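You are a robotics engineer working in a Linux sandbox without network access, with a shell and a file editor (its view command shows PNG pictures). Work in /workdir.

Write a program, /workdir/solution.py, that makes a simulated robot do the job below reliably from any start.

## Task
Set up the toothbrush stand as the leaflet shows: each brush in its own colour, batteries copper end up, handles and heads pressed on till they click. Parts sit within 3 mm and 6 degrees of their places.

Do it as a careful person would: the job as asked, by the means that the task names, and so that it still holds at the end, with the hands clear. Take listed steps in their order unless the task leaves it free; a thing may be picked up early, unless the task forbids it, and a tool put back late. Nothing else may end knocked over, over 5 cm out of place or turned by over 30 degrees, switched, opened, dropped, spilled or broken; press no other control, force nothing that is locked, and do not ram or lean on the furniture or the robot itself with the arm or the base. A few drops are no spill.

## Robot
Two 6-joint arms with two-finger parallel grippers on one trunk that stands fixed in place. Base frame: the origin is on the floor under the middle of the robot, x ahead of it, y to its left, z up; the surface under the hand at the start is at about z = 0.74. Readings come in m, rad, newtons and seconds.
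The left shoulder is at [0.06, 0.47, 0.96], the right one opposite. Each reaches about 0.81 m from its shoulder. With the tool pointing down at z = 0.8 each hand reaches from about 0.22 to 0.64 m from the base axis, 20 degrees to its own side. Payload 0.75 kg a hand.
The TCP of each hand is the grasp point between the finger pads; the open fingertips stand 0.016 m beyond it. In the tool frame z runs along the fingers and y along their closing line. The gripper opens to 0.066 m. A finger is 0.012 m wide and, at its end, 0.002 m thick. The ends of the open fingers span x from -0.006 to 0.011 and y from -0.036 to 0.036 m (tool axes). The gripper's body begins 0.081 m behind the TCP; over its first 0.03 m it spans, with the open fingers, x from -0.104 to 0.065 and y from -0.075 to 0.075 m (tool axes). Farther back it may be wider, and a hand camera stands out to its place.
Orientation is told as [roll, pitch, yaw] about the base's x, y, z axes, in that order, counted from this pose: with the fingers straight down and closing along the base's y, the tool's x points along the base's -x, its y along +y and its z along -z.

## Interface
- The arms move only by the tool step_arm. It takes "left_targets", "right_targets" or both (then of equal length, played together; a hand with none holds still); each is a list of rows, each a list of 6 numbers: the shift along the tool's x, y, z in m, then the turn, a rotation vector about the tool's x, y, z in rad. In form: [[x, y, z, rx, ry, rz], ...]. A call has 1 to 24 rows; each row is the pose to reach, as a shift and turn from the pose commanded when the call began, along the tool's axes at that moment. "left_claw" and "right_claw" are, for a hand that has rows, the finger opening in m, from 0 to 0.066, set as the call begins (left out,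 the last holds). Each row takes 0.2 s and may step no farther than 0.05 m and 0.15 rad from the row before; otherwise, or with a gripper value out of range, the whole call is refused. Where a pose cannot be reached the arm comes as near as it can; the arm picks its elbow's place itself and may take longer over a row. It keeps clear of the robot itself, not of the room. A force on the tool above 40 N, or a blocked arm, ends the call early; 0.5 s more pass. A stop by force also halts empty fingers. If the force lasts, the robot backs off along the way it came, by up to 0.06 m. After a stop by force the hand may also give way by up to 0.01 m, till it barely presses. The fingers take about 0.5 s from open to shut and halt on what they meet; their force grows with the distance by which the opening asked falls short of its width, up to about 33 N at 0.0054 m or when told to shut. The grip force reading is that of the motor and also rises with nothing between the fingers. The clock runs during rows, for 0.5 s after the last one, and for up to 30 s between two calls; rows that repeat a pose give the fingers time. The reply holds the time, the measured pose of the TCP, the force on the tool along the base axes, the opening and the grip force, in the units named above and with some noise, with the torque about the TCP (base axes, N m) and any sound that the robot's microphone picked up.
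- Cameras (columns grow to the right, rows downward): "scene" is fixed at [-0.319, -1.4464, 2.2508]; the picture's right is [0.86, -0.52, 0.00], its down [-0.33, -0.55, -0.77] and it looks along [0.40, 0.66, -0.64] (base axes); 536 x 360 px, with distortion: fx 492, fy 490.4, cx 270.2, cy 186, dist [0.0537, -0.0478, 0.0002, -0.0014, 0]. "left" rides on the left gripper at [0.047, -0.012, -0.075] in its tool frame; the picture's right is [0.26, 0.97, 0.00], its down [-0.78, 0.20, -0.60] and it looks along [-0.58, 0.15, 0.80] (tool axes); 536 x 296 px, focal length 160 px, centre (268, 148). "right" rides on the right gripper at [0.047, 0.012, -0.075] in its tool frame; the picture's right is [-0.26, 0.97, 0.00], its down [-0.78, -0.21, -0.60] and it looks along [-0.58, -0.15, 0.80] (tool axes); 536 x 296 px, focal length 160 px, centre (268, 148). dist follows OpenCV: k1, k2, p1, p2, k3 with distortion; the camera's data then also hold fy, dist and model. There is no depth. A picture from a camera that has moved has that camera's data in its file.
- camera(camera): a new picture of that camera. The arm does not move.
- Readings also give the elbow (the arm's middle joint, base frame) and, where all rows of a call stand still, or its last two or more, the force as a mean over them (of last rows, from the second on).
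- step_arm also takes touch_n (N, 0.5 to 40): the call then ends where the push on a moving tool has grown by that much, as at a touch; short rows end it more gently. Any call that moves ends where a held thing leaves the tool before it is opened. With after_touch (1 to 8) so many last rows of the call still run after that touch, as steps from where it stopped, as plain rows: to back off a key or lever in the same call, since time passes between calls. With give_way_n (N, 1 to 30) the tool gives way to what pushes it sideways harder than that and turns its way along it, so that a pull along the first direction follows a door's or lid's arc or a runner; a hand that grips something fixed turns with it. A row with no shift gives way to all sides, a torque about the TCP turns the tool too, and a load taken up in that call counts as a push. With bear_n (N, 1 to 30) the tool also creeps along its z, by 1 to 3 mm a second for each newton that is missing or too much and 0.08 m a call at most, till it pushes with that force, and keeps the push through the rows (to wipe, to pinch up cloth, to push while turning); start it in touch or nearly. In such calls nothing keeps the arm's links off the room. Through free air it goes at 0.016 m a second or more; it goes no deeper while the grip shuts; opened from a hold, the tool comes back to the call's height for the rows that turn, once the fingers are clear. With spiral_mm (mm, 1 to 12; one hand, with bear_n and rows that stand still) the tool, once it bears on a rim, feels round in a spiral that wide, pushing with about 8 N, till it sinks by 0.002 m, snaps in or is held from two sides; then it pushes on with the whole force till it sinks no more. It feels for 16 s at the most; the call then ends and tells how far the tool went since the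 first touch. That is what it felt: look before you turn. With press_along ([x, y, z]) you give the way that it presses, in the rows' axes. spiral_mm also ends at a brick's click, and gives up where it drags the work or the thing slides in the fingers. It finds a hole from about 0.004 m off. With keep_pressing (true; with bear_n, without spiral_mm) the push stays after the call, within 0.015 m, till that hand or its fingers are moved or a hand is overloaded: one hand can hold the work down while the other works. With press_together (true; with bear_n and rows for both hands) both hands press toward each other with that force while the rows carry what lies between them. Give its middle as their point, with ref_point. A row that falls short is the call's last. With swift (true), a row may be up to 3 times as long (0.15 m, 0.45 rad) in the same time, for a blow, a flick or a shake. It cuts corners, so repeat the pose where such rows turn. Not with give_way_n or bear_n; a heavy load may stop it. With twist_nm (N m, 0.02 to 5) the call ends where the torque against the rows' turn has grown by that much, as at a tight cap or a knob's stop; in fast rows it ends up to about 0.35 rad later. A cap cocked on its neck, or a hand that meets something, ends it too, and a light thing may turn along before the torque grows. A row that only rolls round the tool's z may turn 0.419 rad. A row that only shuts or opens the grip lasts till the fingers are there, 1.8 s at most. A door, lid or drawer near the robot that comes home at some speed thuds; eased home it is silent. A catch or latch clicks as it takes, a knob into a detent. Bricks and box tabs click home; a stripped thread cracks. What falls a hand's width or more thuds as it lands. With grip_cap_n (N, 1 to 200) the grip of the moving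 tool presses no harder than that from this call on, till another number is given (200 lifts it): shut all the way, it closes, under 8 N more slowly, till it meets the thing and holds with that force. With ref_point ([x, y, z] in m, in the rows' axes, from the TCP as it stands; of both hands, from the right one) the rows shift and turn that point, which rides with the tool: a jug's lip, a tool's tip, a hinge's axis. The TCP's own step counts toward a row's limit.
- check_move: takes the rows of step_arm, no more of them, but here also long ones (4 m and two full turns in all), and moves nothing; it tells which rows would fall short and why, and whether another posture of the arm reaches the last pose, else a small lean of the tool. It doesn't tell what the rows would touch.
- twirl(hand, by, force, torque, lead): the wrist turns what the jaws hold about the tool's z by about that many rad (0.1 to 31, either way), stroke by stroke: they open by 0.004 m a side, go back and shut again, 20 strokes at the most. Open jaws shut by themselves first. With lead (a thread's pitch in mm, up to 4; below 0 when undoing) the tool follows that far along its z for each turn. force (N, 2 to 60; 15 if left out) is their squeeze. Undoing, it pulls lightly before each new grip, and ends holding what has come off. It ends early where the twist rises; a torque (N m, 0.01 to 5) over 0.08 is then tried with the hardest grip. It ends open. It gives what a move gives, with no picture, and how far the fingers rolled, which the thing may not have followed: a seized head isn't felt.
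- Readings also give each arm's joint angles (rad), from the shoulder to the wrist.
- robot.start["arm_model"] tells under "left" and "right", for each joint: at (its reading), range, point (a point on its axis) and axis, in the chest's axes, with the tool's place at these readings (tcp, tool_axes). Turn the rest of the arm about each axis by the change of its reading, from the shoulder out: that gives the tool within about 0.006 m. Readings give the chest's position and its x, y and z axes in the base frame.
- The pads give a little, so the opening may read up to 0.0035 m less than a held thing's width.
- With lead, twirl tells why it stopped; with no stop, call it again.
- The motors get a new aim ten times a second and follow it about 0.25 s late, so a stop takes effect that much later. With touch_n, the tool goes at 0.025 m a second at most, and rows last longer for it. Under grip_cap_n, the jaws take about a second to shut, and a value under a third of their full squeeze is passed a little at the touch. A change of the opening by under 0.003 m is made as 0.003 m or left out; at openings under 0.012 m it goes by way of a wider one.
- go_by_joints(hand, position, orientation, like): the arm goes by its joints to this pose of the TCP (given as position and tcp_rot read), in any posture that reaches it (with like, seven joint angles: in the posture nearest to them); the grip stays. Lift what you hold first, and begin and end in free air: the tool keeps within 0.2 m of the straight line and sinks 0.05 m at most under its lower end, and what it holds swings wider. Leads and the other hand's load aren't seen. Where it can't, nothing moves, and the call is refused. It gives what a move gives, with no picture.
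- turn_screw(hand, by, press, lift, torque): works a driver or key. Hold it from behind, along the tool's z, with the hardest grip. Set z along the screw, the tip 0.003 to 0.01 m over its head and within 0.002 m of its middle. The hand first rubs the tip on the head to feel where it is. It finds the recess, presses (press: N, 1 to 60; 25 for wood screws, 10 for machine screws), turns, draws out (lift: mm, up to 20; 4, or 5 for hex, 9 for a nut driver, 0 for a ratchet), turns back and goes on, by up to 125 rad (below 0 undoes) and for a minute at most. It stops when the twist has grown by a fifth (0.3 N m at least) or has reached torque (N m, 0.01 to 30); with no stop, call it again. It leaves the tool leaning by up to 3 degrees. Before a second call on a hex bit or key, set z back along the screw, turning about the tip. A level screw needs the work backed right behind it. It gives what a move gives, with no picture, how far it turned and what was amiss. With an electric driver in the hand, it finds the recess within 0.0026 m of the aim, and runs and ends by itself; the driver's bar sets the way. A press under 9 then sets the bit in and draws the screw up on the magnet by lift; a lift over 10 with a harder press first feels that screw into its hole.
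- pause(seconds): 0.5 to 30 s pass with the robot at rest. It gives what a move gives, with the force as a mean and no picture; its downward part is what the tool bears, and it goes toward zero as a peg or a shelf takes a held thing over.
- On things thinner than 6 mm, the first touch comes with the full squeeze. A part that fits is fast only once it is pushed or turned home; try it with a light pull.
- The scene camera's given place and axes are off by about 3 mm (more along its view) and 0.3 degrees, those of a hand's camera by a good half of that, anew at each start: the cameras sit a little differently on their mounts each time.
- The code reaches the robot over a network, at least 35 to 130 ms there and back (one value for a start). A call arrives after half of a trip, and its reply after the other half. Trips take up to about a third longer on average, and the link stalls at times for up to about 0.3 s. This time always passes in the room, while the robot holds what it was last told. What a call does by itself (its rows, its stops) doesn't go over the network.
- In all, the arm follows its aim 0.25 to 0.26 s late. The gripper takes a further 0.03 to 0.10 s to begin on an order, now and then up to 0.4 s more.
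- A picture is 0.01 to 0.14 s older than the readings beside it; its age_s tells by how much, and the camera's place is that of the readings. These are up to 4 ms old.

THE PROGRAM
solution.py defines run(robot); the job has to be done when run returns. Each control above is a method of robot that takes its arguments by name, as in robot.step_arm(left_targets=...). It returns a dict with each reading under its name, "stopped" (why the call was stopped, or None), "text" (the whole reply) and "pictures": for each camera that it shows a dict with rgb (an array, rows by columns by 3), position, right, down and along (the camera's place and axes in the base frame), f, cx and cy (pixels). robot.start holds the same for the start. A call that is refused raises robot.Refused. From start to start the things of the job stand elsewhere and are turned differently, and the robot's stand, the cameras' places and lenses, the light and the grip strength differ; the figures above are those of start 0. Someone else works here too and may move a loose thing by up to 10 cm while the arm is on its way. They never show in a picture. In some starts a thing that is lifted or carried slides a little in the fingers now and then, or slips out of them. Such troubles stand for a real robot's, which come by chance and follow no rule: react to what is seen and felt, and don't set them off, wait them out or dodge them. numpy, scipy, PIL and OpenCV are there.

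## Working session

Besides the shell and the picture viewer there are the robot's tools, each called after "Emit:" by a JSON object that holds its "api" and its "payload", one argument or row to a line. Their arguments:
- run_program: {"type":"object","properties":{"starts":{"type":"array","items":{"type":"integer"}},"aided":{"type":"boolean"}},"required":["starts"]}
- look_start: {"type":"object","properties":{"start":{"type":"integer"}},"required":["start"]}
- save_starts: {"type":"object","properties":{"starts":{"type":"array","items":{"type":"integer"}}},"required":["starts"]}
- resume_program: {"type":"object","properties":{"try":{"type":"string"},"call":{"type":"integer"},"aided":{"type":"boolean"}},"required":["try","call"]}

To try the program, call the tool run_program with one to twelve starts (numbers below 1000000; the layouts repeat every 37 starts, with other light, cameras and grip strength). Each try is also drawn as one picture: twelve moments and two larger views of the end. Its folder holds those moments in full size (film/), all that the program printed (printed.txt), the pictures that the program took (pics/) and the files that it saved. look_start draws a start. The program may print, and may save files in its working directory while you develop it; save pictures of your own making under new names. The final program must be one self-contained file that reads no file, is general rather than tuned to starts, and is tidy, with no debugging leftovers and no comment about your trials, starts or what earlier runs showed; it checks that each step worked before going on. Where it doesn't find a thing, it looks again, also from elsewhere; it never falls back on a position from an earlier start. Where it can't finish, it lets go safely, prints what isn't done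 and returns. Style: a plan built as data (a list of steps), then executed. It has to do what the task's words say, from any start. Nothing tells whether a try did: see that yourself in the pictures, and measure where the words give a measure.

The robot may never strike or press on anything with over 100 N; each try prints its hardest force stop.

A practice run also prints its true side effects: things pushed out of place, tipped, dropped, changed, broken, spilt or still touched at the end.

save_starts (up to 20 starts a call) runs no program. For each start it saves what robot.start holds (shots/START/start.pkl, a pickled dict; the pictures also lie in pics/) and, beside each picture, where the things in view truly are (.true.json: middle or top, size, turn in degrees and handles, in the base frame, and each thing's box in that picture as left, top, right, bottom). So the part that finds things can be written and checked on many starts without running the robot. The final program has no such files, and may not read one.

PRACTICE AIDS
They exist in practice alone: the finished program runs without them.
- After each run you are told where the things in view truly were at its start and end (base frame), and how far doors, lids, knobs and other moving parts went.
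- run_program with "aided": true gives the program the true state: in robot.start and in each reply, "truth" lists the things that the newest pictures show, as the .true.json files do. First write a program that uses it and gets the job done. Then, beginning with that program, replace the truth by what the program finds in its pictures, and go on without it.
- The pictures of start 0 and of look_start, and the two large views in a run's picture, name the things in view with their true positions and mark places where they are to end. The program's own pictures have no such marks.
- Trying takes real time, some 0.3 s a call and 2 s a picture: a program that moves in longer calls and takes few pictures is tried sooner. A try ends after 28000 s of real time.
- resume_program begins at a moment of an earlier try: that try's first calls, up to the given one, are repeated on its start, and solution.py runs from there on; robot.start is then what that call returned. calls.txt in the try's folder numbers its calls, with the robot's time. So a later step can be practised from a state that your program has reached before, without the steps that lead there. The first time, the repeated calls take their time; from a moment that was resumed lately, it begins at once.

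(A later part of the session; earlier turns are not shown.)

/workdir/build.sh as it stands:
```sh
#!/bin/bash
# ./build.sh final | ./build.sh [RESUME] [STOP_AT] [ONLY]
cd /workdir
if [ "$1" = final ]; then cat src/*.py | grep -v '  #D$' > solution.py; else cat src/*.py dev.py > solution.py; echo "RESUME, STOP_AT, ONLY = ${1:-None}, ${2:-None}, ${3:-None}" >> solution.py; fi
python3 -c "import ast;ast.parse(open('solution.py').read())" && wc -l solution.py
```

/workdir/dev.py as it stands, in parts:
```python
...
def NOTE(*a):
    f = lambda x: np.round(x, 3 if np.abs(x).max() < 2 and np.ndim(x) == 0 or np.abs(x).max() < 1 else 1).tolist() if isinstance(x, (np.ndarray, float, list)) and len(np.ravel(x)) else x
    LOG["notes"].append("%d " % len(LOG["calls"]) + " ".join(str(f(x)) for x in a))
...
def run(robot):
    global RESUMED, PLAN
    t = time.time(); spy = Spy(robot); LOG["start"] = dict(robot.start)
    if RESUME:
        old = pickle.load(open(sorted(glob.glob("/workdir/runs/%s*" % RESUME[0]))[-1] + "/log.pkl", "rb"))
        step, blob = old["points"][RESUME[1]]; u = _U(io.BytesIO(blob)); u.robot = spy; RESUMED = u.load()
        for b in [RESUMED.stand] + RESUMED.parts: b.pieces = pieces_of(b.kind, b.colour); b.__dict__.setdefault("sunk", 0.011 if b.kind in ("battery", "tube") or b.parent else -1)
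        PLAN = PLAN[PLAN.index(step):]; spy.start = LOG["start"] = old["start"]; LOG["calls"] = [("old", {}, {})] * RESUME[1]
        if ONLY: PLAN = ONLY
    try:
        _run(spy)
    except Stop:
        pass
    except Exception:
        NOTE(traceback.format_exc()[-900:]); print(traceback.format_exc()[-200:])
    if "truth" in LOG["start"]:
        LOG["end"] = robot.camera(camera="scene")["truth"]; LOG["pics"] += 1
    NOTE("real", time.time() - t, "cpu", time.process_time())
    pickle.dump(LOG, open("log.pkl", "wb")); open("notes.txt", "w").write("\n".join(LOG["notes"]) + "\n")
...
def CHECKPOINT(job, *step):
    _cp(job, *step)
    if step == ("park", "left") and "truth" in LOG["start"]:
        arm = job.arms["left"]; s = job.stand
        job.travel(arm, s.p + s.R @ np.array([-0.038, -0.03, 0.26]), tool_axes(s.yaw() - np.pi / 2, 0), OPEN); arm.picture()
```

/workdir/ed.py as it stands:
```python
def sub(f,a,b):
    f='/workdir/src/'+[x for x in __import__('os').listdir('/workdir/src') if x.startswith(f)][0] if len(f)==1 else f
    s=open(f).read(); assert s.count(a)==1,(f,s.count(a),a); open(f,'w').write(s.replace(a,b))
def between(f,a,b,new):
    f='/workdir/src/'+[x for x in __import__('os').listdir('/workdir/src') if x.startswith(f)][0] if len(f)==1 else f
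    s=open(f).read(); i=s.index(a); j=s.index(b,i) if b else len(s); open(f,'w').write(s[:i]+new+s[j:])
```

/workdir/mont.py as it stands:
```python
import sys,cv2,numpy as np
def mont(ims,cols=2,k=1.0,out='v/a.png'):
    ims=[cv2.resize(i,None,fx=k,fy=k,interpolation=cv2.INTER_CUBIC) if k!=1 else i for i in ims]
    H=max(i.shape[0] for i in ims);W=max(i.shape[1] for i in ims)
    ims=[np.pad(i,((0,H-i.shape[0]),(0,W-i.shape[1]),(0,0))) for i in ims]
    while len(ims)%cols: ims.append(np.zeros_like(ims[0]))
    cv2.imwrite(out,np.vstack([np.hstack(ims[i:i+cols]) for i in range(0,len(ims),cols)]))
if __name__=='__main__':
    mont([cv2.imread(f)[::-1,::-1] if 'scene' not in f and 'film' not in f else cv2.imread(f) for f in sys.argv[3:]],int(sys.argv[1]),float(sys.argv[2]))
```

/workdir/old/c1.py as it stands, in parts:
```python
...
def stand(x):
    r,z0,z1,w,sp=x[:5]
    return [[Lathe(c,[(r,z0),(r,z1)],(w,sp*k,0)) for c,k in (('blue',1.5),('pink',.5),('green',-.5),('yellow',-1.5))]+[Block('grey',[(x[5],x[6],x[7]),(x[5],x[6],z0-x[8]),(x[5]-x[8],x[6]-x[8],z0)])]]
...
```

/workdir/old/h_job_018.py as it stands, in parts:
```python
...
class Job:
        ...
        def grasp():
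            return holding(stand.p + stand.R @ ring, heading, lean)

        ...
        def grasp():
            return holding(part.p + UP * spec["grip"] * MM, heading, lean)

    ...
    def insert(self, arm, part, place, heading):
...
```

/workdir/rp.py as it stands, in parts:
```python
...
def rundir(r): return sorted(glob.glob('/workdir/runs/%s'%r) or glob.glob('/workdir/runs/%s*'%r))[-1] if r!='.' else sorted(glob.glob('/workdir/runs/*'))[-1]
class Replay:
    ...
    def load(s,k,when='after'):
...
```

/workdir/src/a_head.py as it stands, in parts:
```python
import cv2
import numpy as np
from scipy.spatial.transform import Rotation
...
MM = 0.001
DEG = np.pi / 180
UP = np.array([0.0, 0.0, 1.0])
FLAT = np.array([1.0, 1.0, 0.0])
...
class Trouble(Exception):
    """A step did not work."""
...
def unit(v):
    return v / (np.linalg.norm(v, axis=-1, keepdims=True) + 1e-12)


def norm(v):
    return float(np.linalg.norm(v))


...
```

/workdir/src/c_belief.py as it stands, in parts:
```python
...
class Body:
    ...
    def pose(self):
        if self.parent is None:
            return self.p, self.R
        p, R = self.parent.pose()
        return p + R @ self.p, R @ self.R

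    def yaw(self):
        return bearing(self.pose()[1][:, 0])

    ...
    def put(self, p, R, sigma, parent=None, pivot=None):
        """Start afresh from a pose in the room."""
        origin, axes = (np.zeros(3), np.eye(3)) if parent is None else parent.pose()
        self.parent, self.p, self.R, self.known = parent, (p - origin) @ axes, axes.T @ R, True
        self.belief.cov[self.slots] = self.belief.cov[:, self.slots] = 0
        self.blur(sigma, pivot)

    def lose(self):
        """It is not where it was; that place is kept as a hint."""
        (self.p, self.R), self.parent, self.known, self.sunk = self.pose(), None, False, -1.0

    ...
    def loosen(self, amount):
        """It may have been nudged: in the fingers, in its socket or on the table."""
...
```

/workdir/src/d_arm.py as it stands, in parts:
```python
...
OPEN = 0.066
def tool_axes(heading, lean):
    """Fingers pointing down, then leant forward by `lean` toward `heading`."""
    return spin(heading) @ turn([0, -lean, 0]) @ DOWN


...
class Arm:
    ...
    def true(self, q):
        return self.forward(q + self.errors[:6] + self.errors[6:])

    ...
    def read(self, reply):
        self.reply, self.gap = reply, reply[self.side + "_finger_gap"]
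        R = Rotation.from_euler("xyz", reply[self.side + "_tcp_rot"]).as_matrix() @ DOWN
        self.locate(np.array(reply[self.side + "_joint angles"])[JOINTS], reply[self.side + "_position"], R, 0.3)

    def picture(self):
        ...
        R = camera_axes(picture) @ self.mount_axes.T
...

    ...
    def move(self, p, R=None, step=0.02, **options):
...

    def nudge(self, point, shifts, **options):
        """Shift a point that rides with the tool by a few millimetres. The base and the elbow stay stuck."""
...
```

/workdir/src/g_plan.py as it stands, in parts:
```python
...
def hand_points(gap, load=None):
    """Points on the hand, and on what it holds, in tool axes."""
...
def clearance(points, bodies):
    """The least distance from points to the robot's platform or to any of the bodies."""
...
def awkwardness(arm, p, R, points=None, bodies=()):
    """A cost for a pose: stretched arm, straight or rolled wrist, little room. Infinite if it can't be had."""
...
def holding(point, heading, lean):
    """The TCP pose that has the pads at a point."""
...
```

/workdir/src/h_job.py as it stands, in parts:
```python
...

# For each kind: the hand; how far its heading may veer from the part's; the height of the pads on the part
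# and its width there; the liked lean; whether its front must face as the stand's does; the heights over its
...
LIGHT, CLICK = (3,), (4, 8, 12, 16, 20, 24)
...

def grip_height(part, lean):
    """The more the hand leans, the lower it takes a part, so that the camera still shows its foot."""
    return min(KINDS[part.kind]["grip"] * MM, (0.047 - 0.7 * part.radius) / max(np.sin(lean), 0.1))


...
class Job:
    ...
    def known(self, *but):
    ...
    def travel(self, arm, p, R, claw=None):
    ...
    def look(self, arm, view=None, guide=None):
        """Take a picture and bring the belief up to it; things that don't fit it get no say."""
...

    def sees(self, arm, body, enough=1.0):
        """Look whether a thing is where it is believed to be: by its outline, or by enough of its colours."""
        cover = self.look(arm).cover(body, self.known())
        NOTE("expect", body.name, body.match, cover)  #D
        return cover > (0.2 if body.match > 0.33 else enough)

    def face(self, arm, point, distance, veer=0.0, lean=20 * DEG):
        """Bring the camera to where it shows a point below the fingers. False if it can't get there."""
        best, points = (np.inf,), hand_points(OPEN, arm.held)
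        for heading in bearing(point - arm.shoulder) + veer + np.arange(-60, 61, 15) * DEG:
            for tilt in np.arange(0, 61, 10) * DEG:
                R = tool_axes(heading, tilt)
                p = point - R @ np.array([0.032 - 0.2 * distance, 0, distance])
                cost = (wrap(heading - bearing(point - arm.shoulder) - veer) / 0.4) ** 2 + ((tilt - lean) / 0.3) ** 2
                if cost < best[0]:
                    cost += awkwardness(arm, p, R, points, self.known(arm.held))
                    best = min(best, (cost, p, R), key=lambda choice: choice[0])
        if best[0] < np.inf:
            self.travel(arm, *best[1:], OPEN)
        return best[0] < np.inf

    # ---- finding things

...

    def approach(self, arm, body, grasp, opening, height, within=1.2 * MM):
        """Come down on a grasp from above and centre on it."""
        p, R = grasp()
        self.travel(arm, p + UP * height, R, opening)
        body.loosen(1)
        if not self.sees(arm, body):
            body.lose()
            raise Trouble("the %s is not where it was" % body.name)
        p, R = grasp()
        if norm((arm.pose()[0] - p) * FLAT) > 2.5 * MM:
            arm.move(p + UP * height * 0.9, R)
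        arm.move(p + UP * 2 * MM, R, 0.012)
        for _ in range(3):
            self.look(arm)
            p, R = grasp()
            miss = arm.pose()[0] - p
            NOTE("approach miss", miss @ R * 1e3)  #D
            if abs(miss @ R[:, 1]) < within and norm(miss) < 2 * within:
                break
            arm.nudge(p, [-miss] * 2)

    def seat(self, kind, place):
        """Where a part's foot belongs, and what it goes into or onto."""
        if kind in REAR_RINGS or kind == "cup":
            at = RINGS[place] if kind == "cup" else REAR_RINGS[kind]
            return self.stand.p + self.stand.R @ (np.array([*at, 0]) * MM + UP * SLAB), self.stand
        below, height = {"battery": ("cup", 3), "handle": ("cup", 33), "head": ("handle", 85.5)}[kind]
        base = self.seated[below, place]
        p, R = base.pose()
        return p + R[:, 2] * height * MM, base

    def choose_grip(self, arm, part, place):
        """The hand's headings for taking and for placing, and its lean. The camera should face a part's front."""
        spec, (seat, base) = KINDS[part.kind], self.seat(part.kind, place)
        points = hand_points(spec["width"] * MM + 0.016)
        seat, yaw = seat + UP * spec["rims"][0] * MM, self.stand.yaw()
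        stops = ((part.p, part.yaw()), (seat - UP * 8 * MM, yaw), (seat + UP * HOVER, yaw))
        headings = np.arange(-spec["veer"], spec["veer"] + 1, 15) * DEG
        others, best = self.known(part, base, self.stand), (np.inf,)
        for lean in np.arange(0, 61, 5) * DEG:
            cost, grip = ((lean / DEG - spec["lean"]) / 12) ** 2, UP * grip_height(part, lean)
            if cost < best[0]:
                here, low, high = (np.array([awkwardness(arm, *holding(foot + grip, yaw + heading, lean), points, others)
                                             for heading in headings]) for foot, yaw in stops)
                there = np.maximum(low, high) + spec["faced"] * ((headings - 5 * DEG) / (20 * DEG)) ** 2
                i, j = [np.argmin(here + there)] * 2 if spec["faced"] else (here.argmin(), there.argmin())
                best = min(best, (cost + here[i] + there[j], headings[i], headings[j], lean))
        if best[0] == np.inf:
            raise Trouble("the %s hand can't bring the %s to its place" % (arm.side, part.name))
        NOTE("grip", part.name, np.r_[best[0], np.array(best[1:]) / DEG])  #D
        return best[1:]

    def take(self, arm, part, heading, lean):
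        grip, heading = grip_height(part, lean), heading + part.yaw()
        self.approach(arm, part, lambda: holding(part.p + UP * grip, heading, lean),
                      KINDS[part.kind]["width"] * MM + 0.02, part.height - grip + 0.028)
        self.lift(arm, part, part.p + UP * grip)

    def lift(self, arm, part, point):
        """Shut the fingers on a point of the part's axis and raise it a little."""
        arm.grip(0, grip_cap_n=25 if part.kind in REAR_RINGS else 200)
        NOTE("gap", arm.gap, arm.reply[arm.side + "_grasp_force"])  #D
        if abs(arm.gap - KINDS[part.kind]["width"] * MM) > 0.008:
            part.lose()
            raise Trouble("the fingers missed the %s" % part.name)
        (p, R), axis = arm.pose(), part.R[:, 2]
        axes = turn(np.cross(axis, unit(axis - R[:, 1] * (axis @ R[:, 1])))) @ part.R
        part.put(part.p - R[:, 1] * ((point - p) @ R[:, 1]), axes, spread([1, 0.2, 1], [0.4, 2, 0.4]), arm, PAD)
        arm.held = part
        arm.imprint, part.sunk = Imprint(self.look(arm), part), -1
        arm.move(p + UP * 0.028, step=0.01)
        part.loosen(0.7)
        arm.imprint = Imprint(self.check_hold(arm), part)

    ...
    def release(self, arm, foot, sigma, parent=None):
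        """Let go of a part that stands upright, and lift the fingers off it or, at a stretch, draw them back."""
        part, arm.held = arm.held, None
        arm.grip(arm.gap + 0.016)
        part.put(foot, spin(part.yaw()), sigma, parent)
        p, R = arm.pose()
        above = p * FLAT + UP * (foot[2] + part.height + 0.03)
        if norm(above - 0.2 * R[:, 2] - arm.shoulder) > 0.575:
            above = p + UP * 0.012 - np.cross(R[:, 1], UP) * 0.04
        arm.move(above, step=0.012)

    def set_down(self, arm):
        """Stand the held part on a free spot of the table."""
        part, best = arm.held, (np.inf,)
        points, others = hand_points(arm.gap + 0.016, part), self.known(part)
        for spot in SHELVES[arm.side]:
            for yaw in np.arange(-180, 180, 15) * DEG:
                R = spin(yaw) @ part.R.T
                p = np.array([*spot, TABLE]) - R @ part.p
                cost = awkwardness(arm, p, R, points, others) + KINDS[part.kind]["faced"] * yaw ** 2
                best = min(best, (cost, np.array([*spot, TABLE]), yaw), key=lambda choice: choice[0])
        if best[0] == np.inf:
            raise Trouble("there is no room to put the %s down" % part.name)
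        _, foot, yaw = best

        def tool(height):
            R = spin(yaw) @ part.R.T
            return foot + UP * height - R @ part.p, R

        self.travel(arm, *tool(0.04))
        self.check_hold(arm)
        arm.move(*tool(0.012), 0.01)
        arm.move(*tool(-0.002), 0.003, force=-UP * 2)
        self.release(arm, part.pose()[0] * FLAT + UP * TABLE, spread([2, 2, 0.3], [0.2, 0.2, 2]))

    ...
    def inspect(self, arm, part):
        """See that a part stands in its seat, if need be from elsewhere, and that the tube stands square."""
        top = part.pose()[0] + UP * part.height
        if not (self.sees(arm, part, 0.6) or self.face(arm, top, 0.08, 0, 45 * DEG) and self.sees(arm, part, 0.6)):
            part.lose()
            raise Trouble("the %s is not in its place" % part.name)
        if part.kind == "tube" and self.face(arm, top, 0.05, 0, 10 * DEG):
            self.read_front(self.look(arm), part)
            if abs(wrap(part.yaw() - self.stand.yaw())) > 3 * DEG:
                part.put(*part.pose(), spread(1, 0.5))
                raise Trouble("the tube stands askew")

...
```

```bash
cd /workdir; cat > /tmp/e.py <<'EOF'
import sys; sys.path.insert(0,'/workdir')
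from ed import *
between('h','# For each kind: the hand;','def grip_height','''LIGHT, CLICK = (3,), (4, 8, 12, 16, 20, 24)  # the pushes that seat a part, in N
HOVER = 0.03  # how high over its rim a part arrives

# How a kind of part is handled, in mm and degrees: the hand; its headings to choose from, counted from the
# part's; its liked lean; the height of the pads on the part, the part's width there and the fingers' opening;
# whether its front must face as the stand's does; the heights over its seat at which it can catch; the height
# at which it is let go; and the pushes.
Kind = namedtuple("Kind", "hand headings lean grip width opening faced rims low pushes")
ANY = range(-105, 106, 15)
KINDS = {
    "timer": Kind("left", ANY, 20, 78, 30, 50, False, [10], 0, LIGHT),
    "tube": Kind("right", (0, 15, 30, 45), 30, 44, 28, 62, True, [10], 0, LIGHT),
    "beaker": Kind("left", ANY, 20, 70, 56, 66, False, [10], 0, LIGHT),
    "cup": Kind("left", ANY, 12, 30, 25, 45, False, [15], 0, LIGHT),
    "battery": Kind("left", ANY, 12, 45, 14, 34, False, [40], 14, (1,)),
    "handle": Kind("right", (-15, 0, 15, 30), 5, 45, 25, 43, True, [20, 10], 0, CLICK),
    "head": Kind("right", (0,), 5, 15, 14, 34, True, [18.5], 0, CLICK),
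}


''')
sub('a','import cv2\n','from collections import namedtuple\n\nimport cv2\n')
import re
f='/workdir/src/h_job.py'; s=open(f).read()
s=re.sub(r'\["(hand|lean|grip|width|faced|rims|low|pushes)"\]',r'.\1',s); open(f,'w').write(s)
between('h','    def sees(self, arm, body, enough=1.0):','    def face(','''    def sees(self, arm, body):
        """Look whether a thing is where it is believed to be."""
        cover = self.look(arm).cover(body, self.known())
        NOTE("expect", body.name, body.match, cover)  #D
        return body.match > 0.33 and cover > 0.2

''')
between('h','    def approach(self,','    def seat(self, kind, place):','''    def approach(self, arm, body, grasp, opening, height, within=1.2 * MM):
        """Come down on a grasp from above, looking twice on the way, and centre on it."""
        p, R = grasp()
        self.travel(arm, p + UP * (height + 0.02), R, opening)
        for rise in height, 2 * MM:
            body.loosen(1)
            if not self.sees(arm, body):
                body.lose()
                raise Trouble("the %s is not where it was" % body.name)
            p, R = grasp()
            NOTE("over", (arm.pose()[0] - p - UP * height) * 1e3)  #D
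            if norm((arm.pose()[0] - p) * FLAT) > 3 * MM:
                arm.move(p + UP * max(height, arm.pose()[0][2] - p[2] - 3 * MM), R)
            arm.move(p + UP * rise, R, 0.012)
        for _ in range(3):
            self.look(arm)
            p, R = grasp()
            miss = arm.pose()[0] - p
            NOTE("approach miss", miss @ R * 1e3)  #D
            if norm(miss) > 0.014:
                raise Trouble("the hand does not get to the %s" % body.name)
            if abs(miss @ R[:, 1]) < within and norm(miss) < 2 * within:
                break
            arm.nudge(p, [-miss] * 2)

''')
between('h','    def choose_grip(self,','    def lift(self,','''    def choose_grip(self, arm, part, place):
        """The hand's headings for taking and for placing, and its lean."""
        spec, (seat, base) = KINDS[part.kind], self.seat(part.kind, place)
        points, headings = hand_points((spec.opening - 3) * MM), np.array(spec.headings) * DEG
        others, seat, best = self.known(part, base, self.stand), seat + UP * spec.rims[0] * MM, (np.inf,)

        def costs(ends, yaw, lean):
            return np.array([max(awkwardness(arm, *holding(point, yaw + heading, lean), points, others) for point in ends)
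                             for heading in headings])

        for lean in np.arange(0, 61, 5) * DEG:
            cost, grip = ((lean / DEG - spec.lean) / 12) ** 2, UP * grip_height(part, lean)
            if cost < best[0]:
                here = costs([part.p + grip, part.p + UP * (part.height + 0.04)], part.yaw(), lean)
                there = costs([seat + grip - UP * 8 * MM, seat + grip + UP * HOVER], self.stand.yaw(), lean)
                if part.kind == "handle":  # the camera should face the button
                    here += ((headings - 5 * DEG) / (20 * DEG)) ** 2
                i, j = [np.argmin(here + there)] * 2 if spec.faced else (here.argmin(), there.argmin())
                best = min(best, (cost + here[i] + there[j], headings[i], headings[j], lean))
        if best[0] == np.inf:
            raise Trouble("the %s hand can't bring the %s to its place" % (arm.side, part.name))
        NOTE("grip", part.name, np.r_[best[0], np.array(best[1:]) / DEG])  #D
        return best[1:]

    def take(self, arm, part, heading, lean):
        grip, heading = grip_height(part, lean), heading + part.yaw()
        self.approach(arm, part, lambda: holding(part.p + UP * grip, heading, lean),
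                      KINDS[part.kind].opening * MM, part.height - grip + 0.025)
        self.lift(arm, part, part.p + UP * grip)

''')
sub('h','        arm.grip(arm.gap + 0.016)\n        part.put(foot','        arm.grip((KINDS[part.kind].opening - 3) * MM)\n        part.put(foot')
sub('h','hand_points(arm.gap + 0.016, part), self.known(part)','hand_points(KINDS[part.kind].opening * MM, part), self.known(part)')
sub('h','''        if not (self.sees(arm, part, 0.6) or self.face(arm, top, 0.08, 0, 45 * DEG) and self.sees(arm, part, 0.6)):
''','''        again = (self.face(arm, top, 0.06, veer * DEG, lean * DEG) and self.sees(arm, part)
                 for veer, lean in ((0, 45), (40, 25), (-40, 25)))
        if not (self.sees(arm, part) or any(again)):
''')
sub('/workdir/dev.py','''job.travel(arm, s.p + s.R @ np.array([-0.038, -0.03, 0.26]), tool_axes(s.yaw() - np.pi / 2, 0), OPEN); arm.picture()''','''job.travel(arm, s.p + s.R @ np.array([-0.038, -0.015, 0.245]), tool_axes(s.yaw() - np.pi / 2, 25 * DEG), OPEN); arm.picture()''')
EOF
python3 /tmp/e.py; cat > y8.py <<'EOF'
"grip choices from checkpoints: y8.py kind runs"
from rp import *
import io
class U(pickle.Unpickler):
    def persistent_load(s,n): return None if n=='robot' else globals()[n]
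src=open('/workdir/src/h_job.py').read().replace('return best[1:]\n\n    def take','return best\n\n    def take'); exec(''.join(l for l in src.splitlines(True) if not l.endswith('  #D\n')))
for d in sorted(glob.glob('/workdir/runs/%s*'%sys.argv[2])):
  L=pickle.load(open(d+'/log.pkl','rb')); print(d[-7:],end=' ')
  for c,(step,blob) in L['points'].items():
    if step[0]!='fit' or step[1] not in sys.argv[1].split(','): continue
    job=U(io.BytesIO(blob)).load(); kind,place=step[1:]; arm=job.arms[KINDS[kind].hand]
    part=min((p for p in job.parts if p.kind==kind and p.colour in (None,place) and p.parent is None),key=lambda p:(p.known,p.p[1]))
    try: b=job.choose_grip(arm,part,place); print('%s %.1f h%d/%d l%d'%(kind[:3],b[0],*np.rint(np.array(b[1:])/DEG)),end=' | ')
    except Trouble as t: print(t,end=' | ')
  print()
EOF
python3 y8.py tube,beaker,timer,handle 023
```

```text
start29 bea 15.9 h15/-15 l45 | tim 9.0 h-15/30 l40 | tub 6.9 h15/15 l15 | han 3.3 h15/15 l15 | han 0.6 h0/0 l0 | han 1.6 h0/0 l10 | han 0.4 h0/0 l0 | 
start30 bea 6.4 h0/-15 l35 | tim 9.0 h-15/30 l40 | tub 7.3 h15/15 l20 | han 3.5 h15/15 l15 | han 0.8 h0/0 l0 | han 1.7 h0/0 l15 | han 0.3 h0/0 l0 | 
start31 bea 5.8 h0/-15 l35 | tim 8.5 h-15/15 l40 | tub 7.4 h15/15 l20 | han 3.6 h15/15 l15 | han 0.6 h0/0 l0 | han 1.6 h15/15 l15 | han 0.4 h0/0 l0 | 
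start32 bea 2.2 h0/-15 l30 | tim 6.9 h-15/30 l40 | tub 6.5 h15/15 l20 | han 4.3 h15/15 l15 | han 0.9 h0/0 l0 | han 1.4 h0/0 l5 | han 0.4 h0/0 l0 | 
start33 bea 4.0 h0/-15 l35 | tim 10.1 h-30/30 l45 | tub 6.6 h15/15 l15 | han 4.3 h15/15 l15 | han 1.0 h0/0 l0 | han 1.2 h0/0 l5 | han 0.4 h0/0 l0 | 
start34 bea 5.1 h0/-15 l35 | tim 7.2 h0/30 l40 | tub 6.8 h15/15 l20 | han 4.0 h15/15 l15 | han 1.0 h0/0 l0 | han 2.0 h0/0 l15 | han 0.3 h0/0 l0 | 
start35 bea 4.4 h0/-15 l35 | tim 7.7 h0/15 l40 | tub 6.9 h15/15 l20 | han 3.4 h15/15 l15 | han 0.6 h0/0 l0 | han 1.6 h0/0 l10 | han 0.3 h0/0 l0 | 
start36 bea 1.4 h15/-30 l30 | tim 3.9 h0/0 l35 | tub 6.1 h15/15 l15 | han 7.3 h15/15 l15 | han 2.2 h0/0 l5 | han 1.5 h0/0 l10 | han 0.3 h0/0 l0 | 
start37 bea 3.7 h0/-15 l35 | tim 5.2 h-15/0 l35 | tub 6.3 h15/15 l20 | han 3.8 h15/15 l15 | han 0.8 h0/0 l0 | han 1.3 h0/0 l10 | han 0.4 h0/0 l0 | 
start51 bea 1.8 h0/-30 l30 | tim 3.7 h-15/0 l35 | tub 7.0 h15/15 l20 | han 3.6 h15/15 l15 | han 0.7 h0/0 l0 | han 1.6 h0/0 l10 | han 0.3 h0/0 l0 | 
start52 bea 7.3 h0/-15 l40 | tim 18.4 h-30/30 l50 | tub 7.6 h15/15 l20 | han 3.3 h15/15 l15 | han 0.7 h0/0 l0 | han 1.8 h0/0 l15 | han 0.3 h0/0 l0 | 
start54 bea 1.4 h15/-30 l30 | tim 3.7 h0/0 l35 | tub 6.1 h15/15 l20 | han 3.6 h15/15 l15 | han 0.9 h0/0 l0 | han 1.6 h0/0 l10 | han 0.3 h0/0 l0 | 
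```

```bash
cd /workdir; cat > y9.py <<'EOF'
from rp import *
import io
class U(pickle.Unpickler):
    def persistent_load(s,n): return None if n=='robot' else globals()[n]
L=pickle.load(open(rundir(sys.argv[1])+'/log.pkl','rb'))
blob=[b for s,b in L['points'].values() if s[:2]==('fit','tube')][0]; job=U(io.BytesIO(blob)).load(); arm=job.arms['right']; part=job.parts[2]
seat,base=job.seat('tube',None); others=job.known(part,base,job.stand); pts=hand_points(.059); print(seat.round(3),part.p.round(3))
for grip in (44,52):
  for h in (0,15,30,45,60,75,90):
    print('g',grip,'h%2d'%h,end=': ')
    for lean in (5,15,25,35,45):
        o=[]
        for f,y in ((part.p,part.yaw()),(seat+UP*.002,job.stand.yaw())):
            p,R=holding(f+UP*grip*MM,y+h*DEG,lean*DEG); o+=[norm(p-.2*R[:,2]-arm.shoulder)*1e3,clearance(p+pts@R.T,others)*1e3]
        print('l%d %d/%2d %d/%2d'%(lean,*o),end=' | ')
    print()
EOF
python3 y9.py 023_start31
```

```text
[0.359 0.052 0.756] [ 0.646 -0.282  0.748]
g 44 h 0: l5 603/22 595/20 | l15 569/ 9 576/19 | l25 537/-2 559/19 | l35 508/-8 545/19 | l45 482/-8 534/22 | 
g 44 h15: l5 602/24 592/14 | l15 567/12 566/15 | l25 532/ 1 541/17 | l35 501/-11 519/17 | l45 473/-10 502/14 | 
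g 44 h30: l5 603/23 590/13 | l15 568/10 558/ 8 | l25 534/ 0 528/ 4 | l35 503/-8 500/ 3 | l45 477/-10 476/ 4 | 
g 44 h45: l5 604/22 589/14 | l15 572/13 554/ 8 | l25 542/10 520/ 1 | l35 515/ 3 489/-2 | l45 492/-7 461/-11 | 
g 44 h60: l5 606/23 589/22 | l15 580/15 553/15 | l25 556/ 5 518/ 7 | l35 535/-6 486/-5 | l45 518/-8 458/-8 | 
g 44 h75: l5 609/23 589/29 | l15 590/15 556/22 | l25 574/ 5 523/ 9 | l35 560/ 4 494/-7 | l45 550/ 4 468/-16 | 
g 44 h90: l5 612/23 591/36 | l15 602/18 562/24 | l25 595/16 535/ 9 | l35 589/17 510/-7 | l45 586/14 489/-20 | 
g 52 h 0: l5 604/22 596/22 | l15 570/10 577/20 | l25 537/ 1 559/20 | l35 508/-8 545/21 | l45 482/-8 534/23 | 
g 52 h15: l5 603/25 593/16 | l15 567/15 566/16 | l25 533/ 1 542/17 | l35 501/-6 520/18 | l45 473/-10 501/16 | 
g 52 h30: l5 603/24 591/14 | l15 568/13 559/10 | l25 535/ 1 528/ 8 | l35 503/-7 500/ 4 | l45 476/-8 476/ 4 | 
g 52 h45: l5 605/22 590/18 | l15 573/15 554/12 | l25 543/10 520/ 7 | l35 515/ 9 489/ 1 | l45 492/-3 461/-5 | 
g 52 h60: l5 607/31 589/25 | l15 581/23 554/17 | l25 556/13 519/10 | l35 535/ 1 487/ 0 | l45 517/-8 458/-8 | 
g 52 h75: l5 609/31 590/32 | l15 591/23 556/23 | l25 574/13 524/15 | l35 560/ 8 494/ 0 | l45 550/ 4 468/-16 | 
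g 52 h90: l5 613/31 592/37 | l15 603/23 563/30 | l25 595/22 535/17 | l35 589/17 510/ 0 | l45 586/14 489/-16 | 
```

```bash
cd /workdir; cat > /tmp/e.py <<'EOF'
import sys; sys.path.insert(0,'/workdir')
from ed import *
sub('h','(0, 15, 30, 45), 30, 44, 28, 62','(0, 15), 30, 50, 29, 62')
between('h','        def costs(ends, yaw, lean):','                if part.kind == "handle":','''        def costs(point, yaw, lean):
            return np.array([awkwardness(arm, *holding(point, yaw + heading, lean), points, others) for heading in headings])

        for lean in np.arange(0, 61, 5) * DEG:
            cost, grip = ((lean / DEG - spec.lean) / 12) ** 2, UP * grip_height(part, lean)
            if cost < best[0]:
                here = costs(part.p + grip, part.yaw(), lean)
                here += 0.1 * costs(part.p + UP * (part.height + 0.045), part.yaw(), lean)
                there = np.maximum(*(costs(seat + grip + UP * rise, self.stand.yaw(), lean) for rise in (-0.008, HOVER)))
''')
EOF
python3 /tmp/e.py; python3 y8.py tube,beaker,timer 023; ./build.sh
```

```text
start29 bea 16.3 h-15/-15 l45 | tim 10.2 h0/30 l45 | tub 6.0 h15/15 l15 | 
start30 bea 6.2 h0/-15 l35 | tim 10.4 h0/30 l45 | tub 6.8 h15/15 l20 | 
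start31 bea 5.5 h0/-15 l35 | tim 8.5 h-15/15 l40 | tub 7.2 h15/15 l20 | 
start32 bea 2.0 h0/-15 l30 | tim 7.2 h-15/30 l40 | tub 6.2 h15/15 l15 | 
start33 bea 4.2 h0/-15 l35 | tim 10.6 h0/30 l45 | tub 5.6 h15/15 l15 | 
start34 bea 5.4 h0/-15 l35 | tim 7.1 h-15/15 l35 | tub 7.1 h15/15 l20 | 
start35 bea 4.7 h0/-15 l35 | tim 8.1 h-15/15 l40 | tub 6.6 h15/15 l20 | 
start36 bea 1.3 h0/-45 l25 | tim 4.1 h0/0 l35 | tub 5.1 h15/15 l15 | 
start37 bea 3.8 h-15/-15 l35 | tim 4.9 h-15/0 l35 | tub 6.0 h15/15 l15 | 
start51 bea 1.7 h0/-30 l30 | tim 3.8 h-15/0 l35 | tub 6.6 h15/15 l20 | 
start52 bea 7.7 h0/-15 l40 | tim 19.9 h0/30 l50 | tub 7.1 h15/15 l20 | 
start54 bea 1.4 h0/-90 l25 | tim 3.8 h-15/0 l30 | tub 6.2 h15/15 l20 | 
1571 solution.py
```

```bash
cd /workdir; for s in 29 30 33 52; do grep -hE "grip (beaker|timer)" runs/023_start$s/notes.txt | cut -d' ' -f3- | tr '\n' ' '; echo; done; python3 - <<'EOF'
import glob,pickle,json,numpy as np
X=[]
for f in glob.glob('/workdir/shots/*/pics/*scene.true.json'):
    T=json.load(open(f)); T=T if isinstance(T,list) else T.get('things',T)
    X.append([ [t for t in T if k in t['name']][0]['centre'][:2] for k in ('timer','beaker')])
X=np.array(X); d=np.hypot(X[...,0]-.06,X[...,1]-.47); print(len(X),np.percentile(d,[0,50,90,100],axis=0).round(3).T)
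EOF
```

```text
beaker [8.7, 0.0, -15.0, 40.0] timer [8.5, -15.0, 30.0, 40.0] 
beaker [5.7, 0.0, -15.0, 35.0] timer [8.5, -15.0, 30.0, 40.0] 
beaker [4.0, 0.0, -15.0, 35.0] timer [8.7, -15.0, 30.0, 40.0] 
beaker [7.3, 0.0, -15.0, 40.0] timer [11.3, -15.0, 30.0, 45.0] 
37 [[0.655 0.696 0.715 0.725]
 [0.634 0.673 0.698 0.706]]
```

```bash
cd /workdir; cat > /tmp/e.py <<'EOF'
import sys; sys.path.insert(0,'/workdir')
from ed import *
sub('h','''                here += 0.1 * costs(part.p + UP * (part.height + 0.045), part.yaw(), lean)
''','')
between('h','        self.travel(arm, p + UP * (height + 0.02), R, opening)','        for _ in range(3):\n            self.look','''        self.travel(arm, p + UP * (height + 0.02) + unit(arm.shoulder - p) * 0.01, R, opening)
        for first in True, False:
            body.loosen(1)
            if not self.sees(arm, body):
                body.lose()
                raise Trouble("the %s is not where it was" % body.name)
            p, R = grasp()
            NOTE("over", (arm.pose()[0] - p - UP * height) * 1e3)  #D
            if first or norm((arm.pose()[0] - p) * FLAT) > 3 * MM:
                arm.move(p + UP * (height + 0.004 * first), R, 0.012)
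        arm.move(p + UP * 2 * MM, R, 0.012)
''')
EOF
python3 /tmp/e.py; ./build.sh
```

```text
1570 solution.py
```

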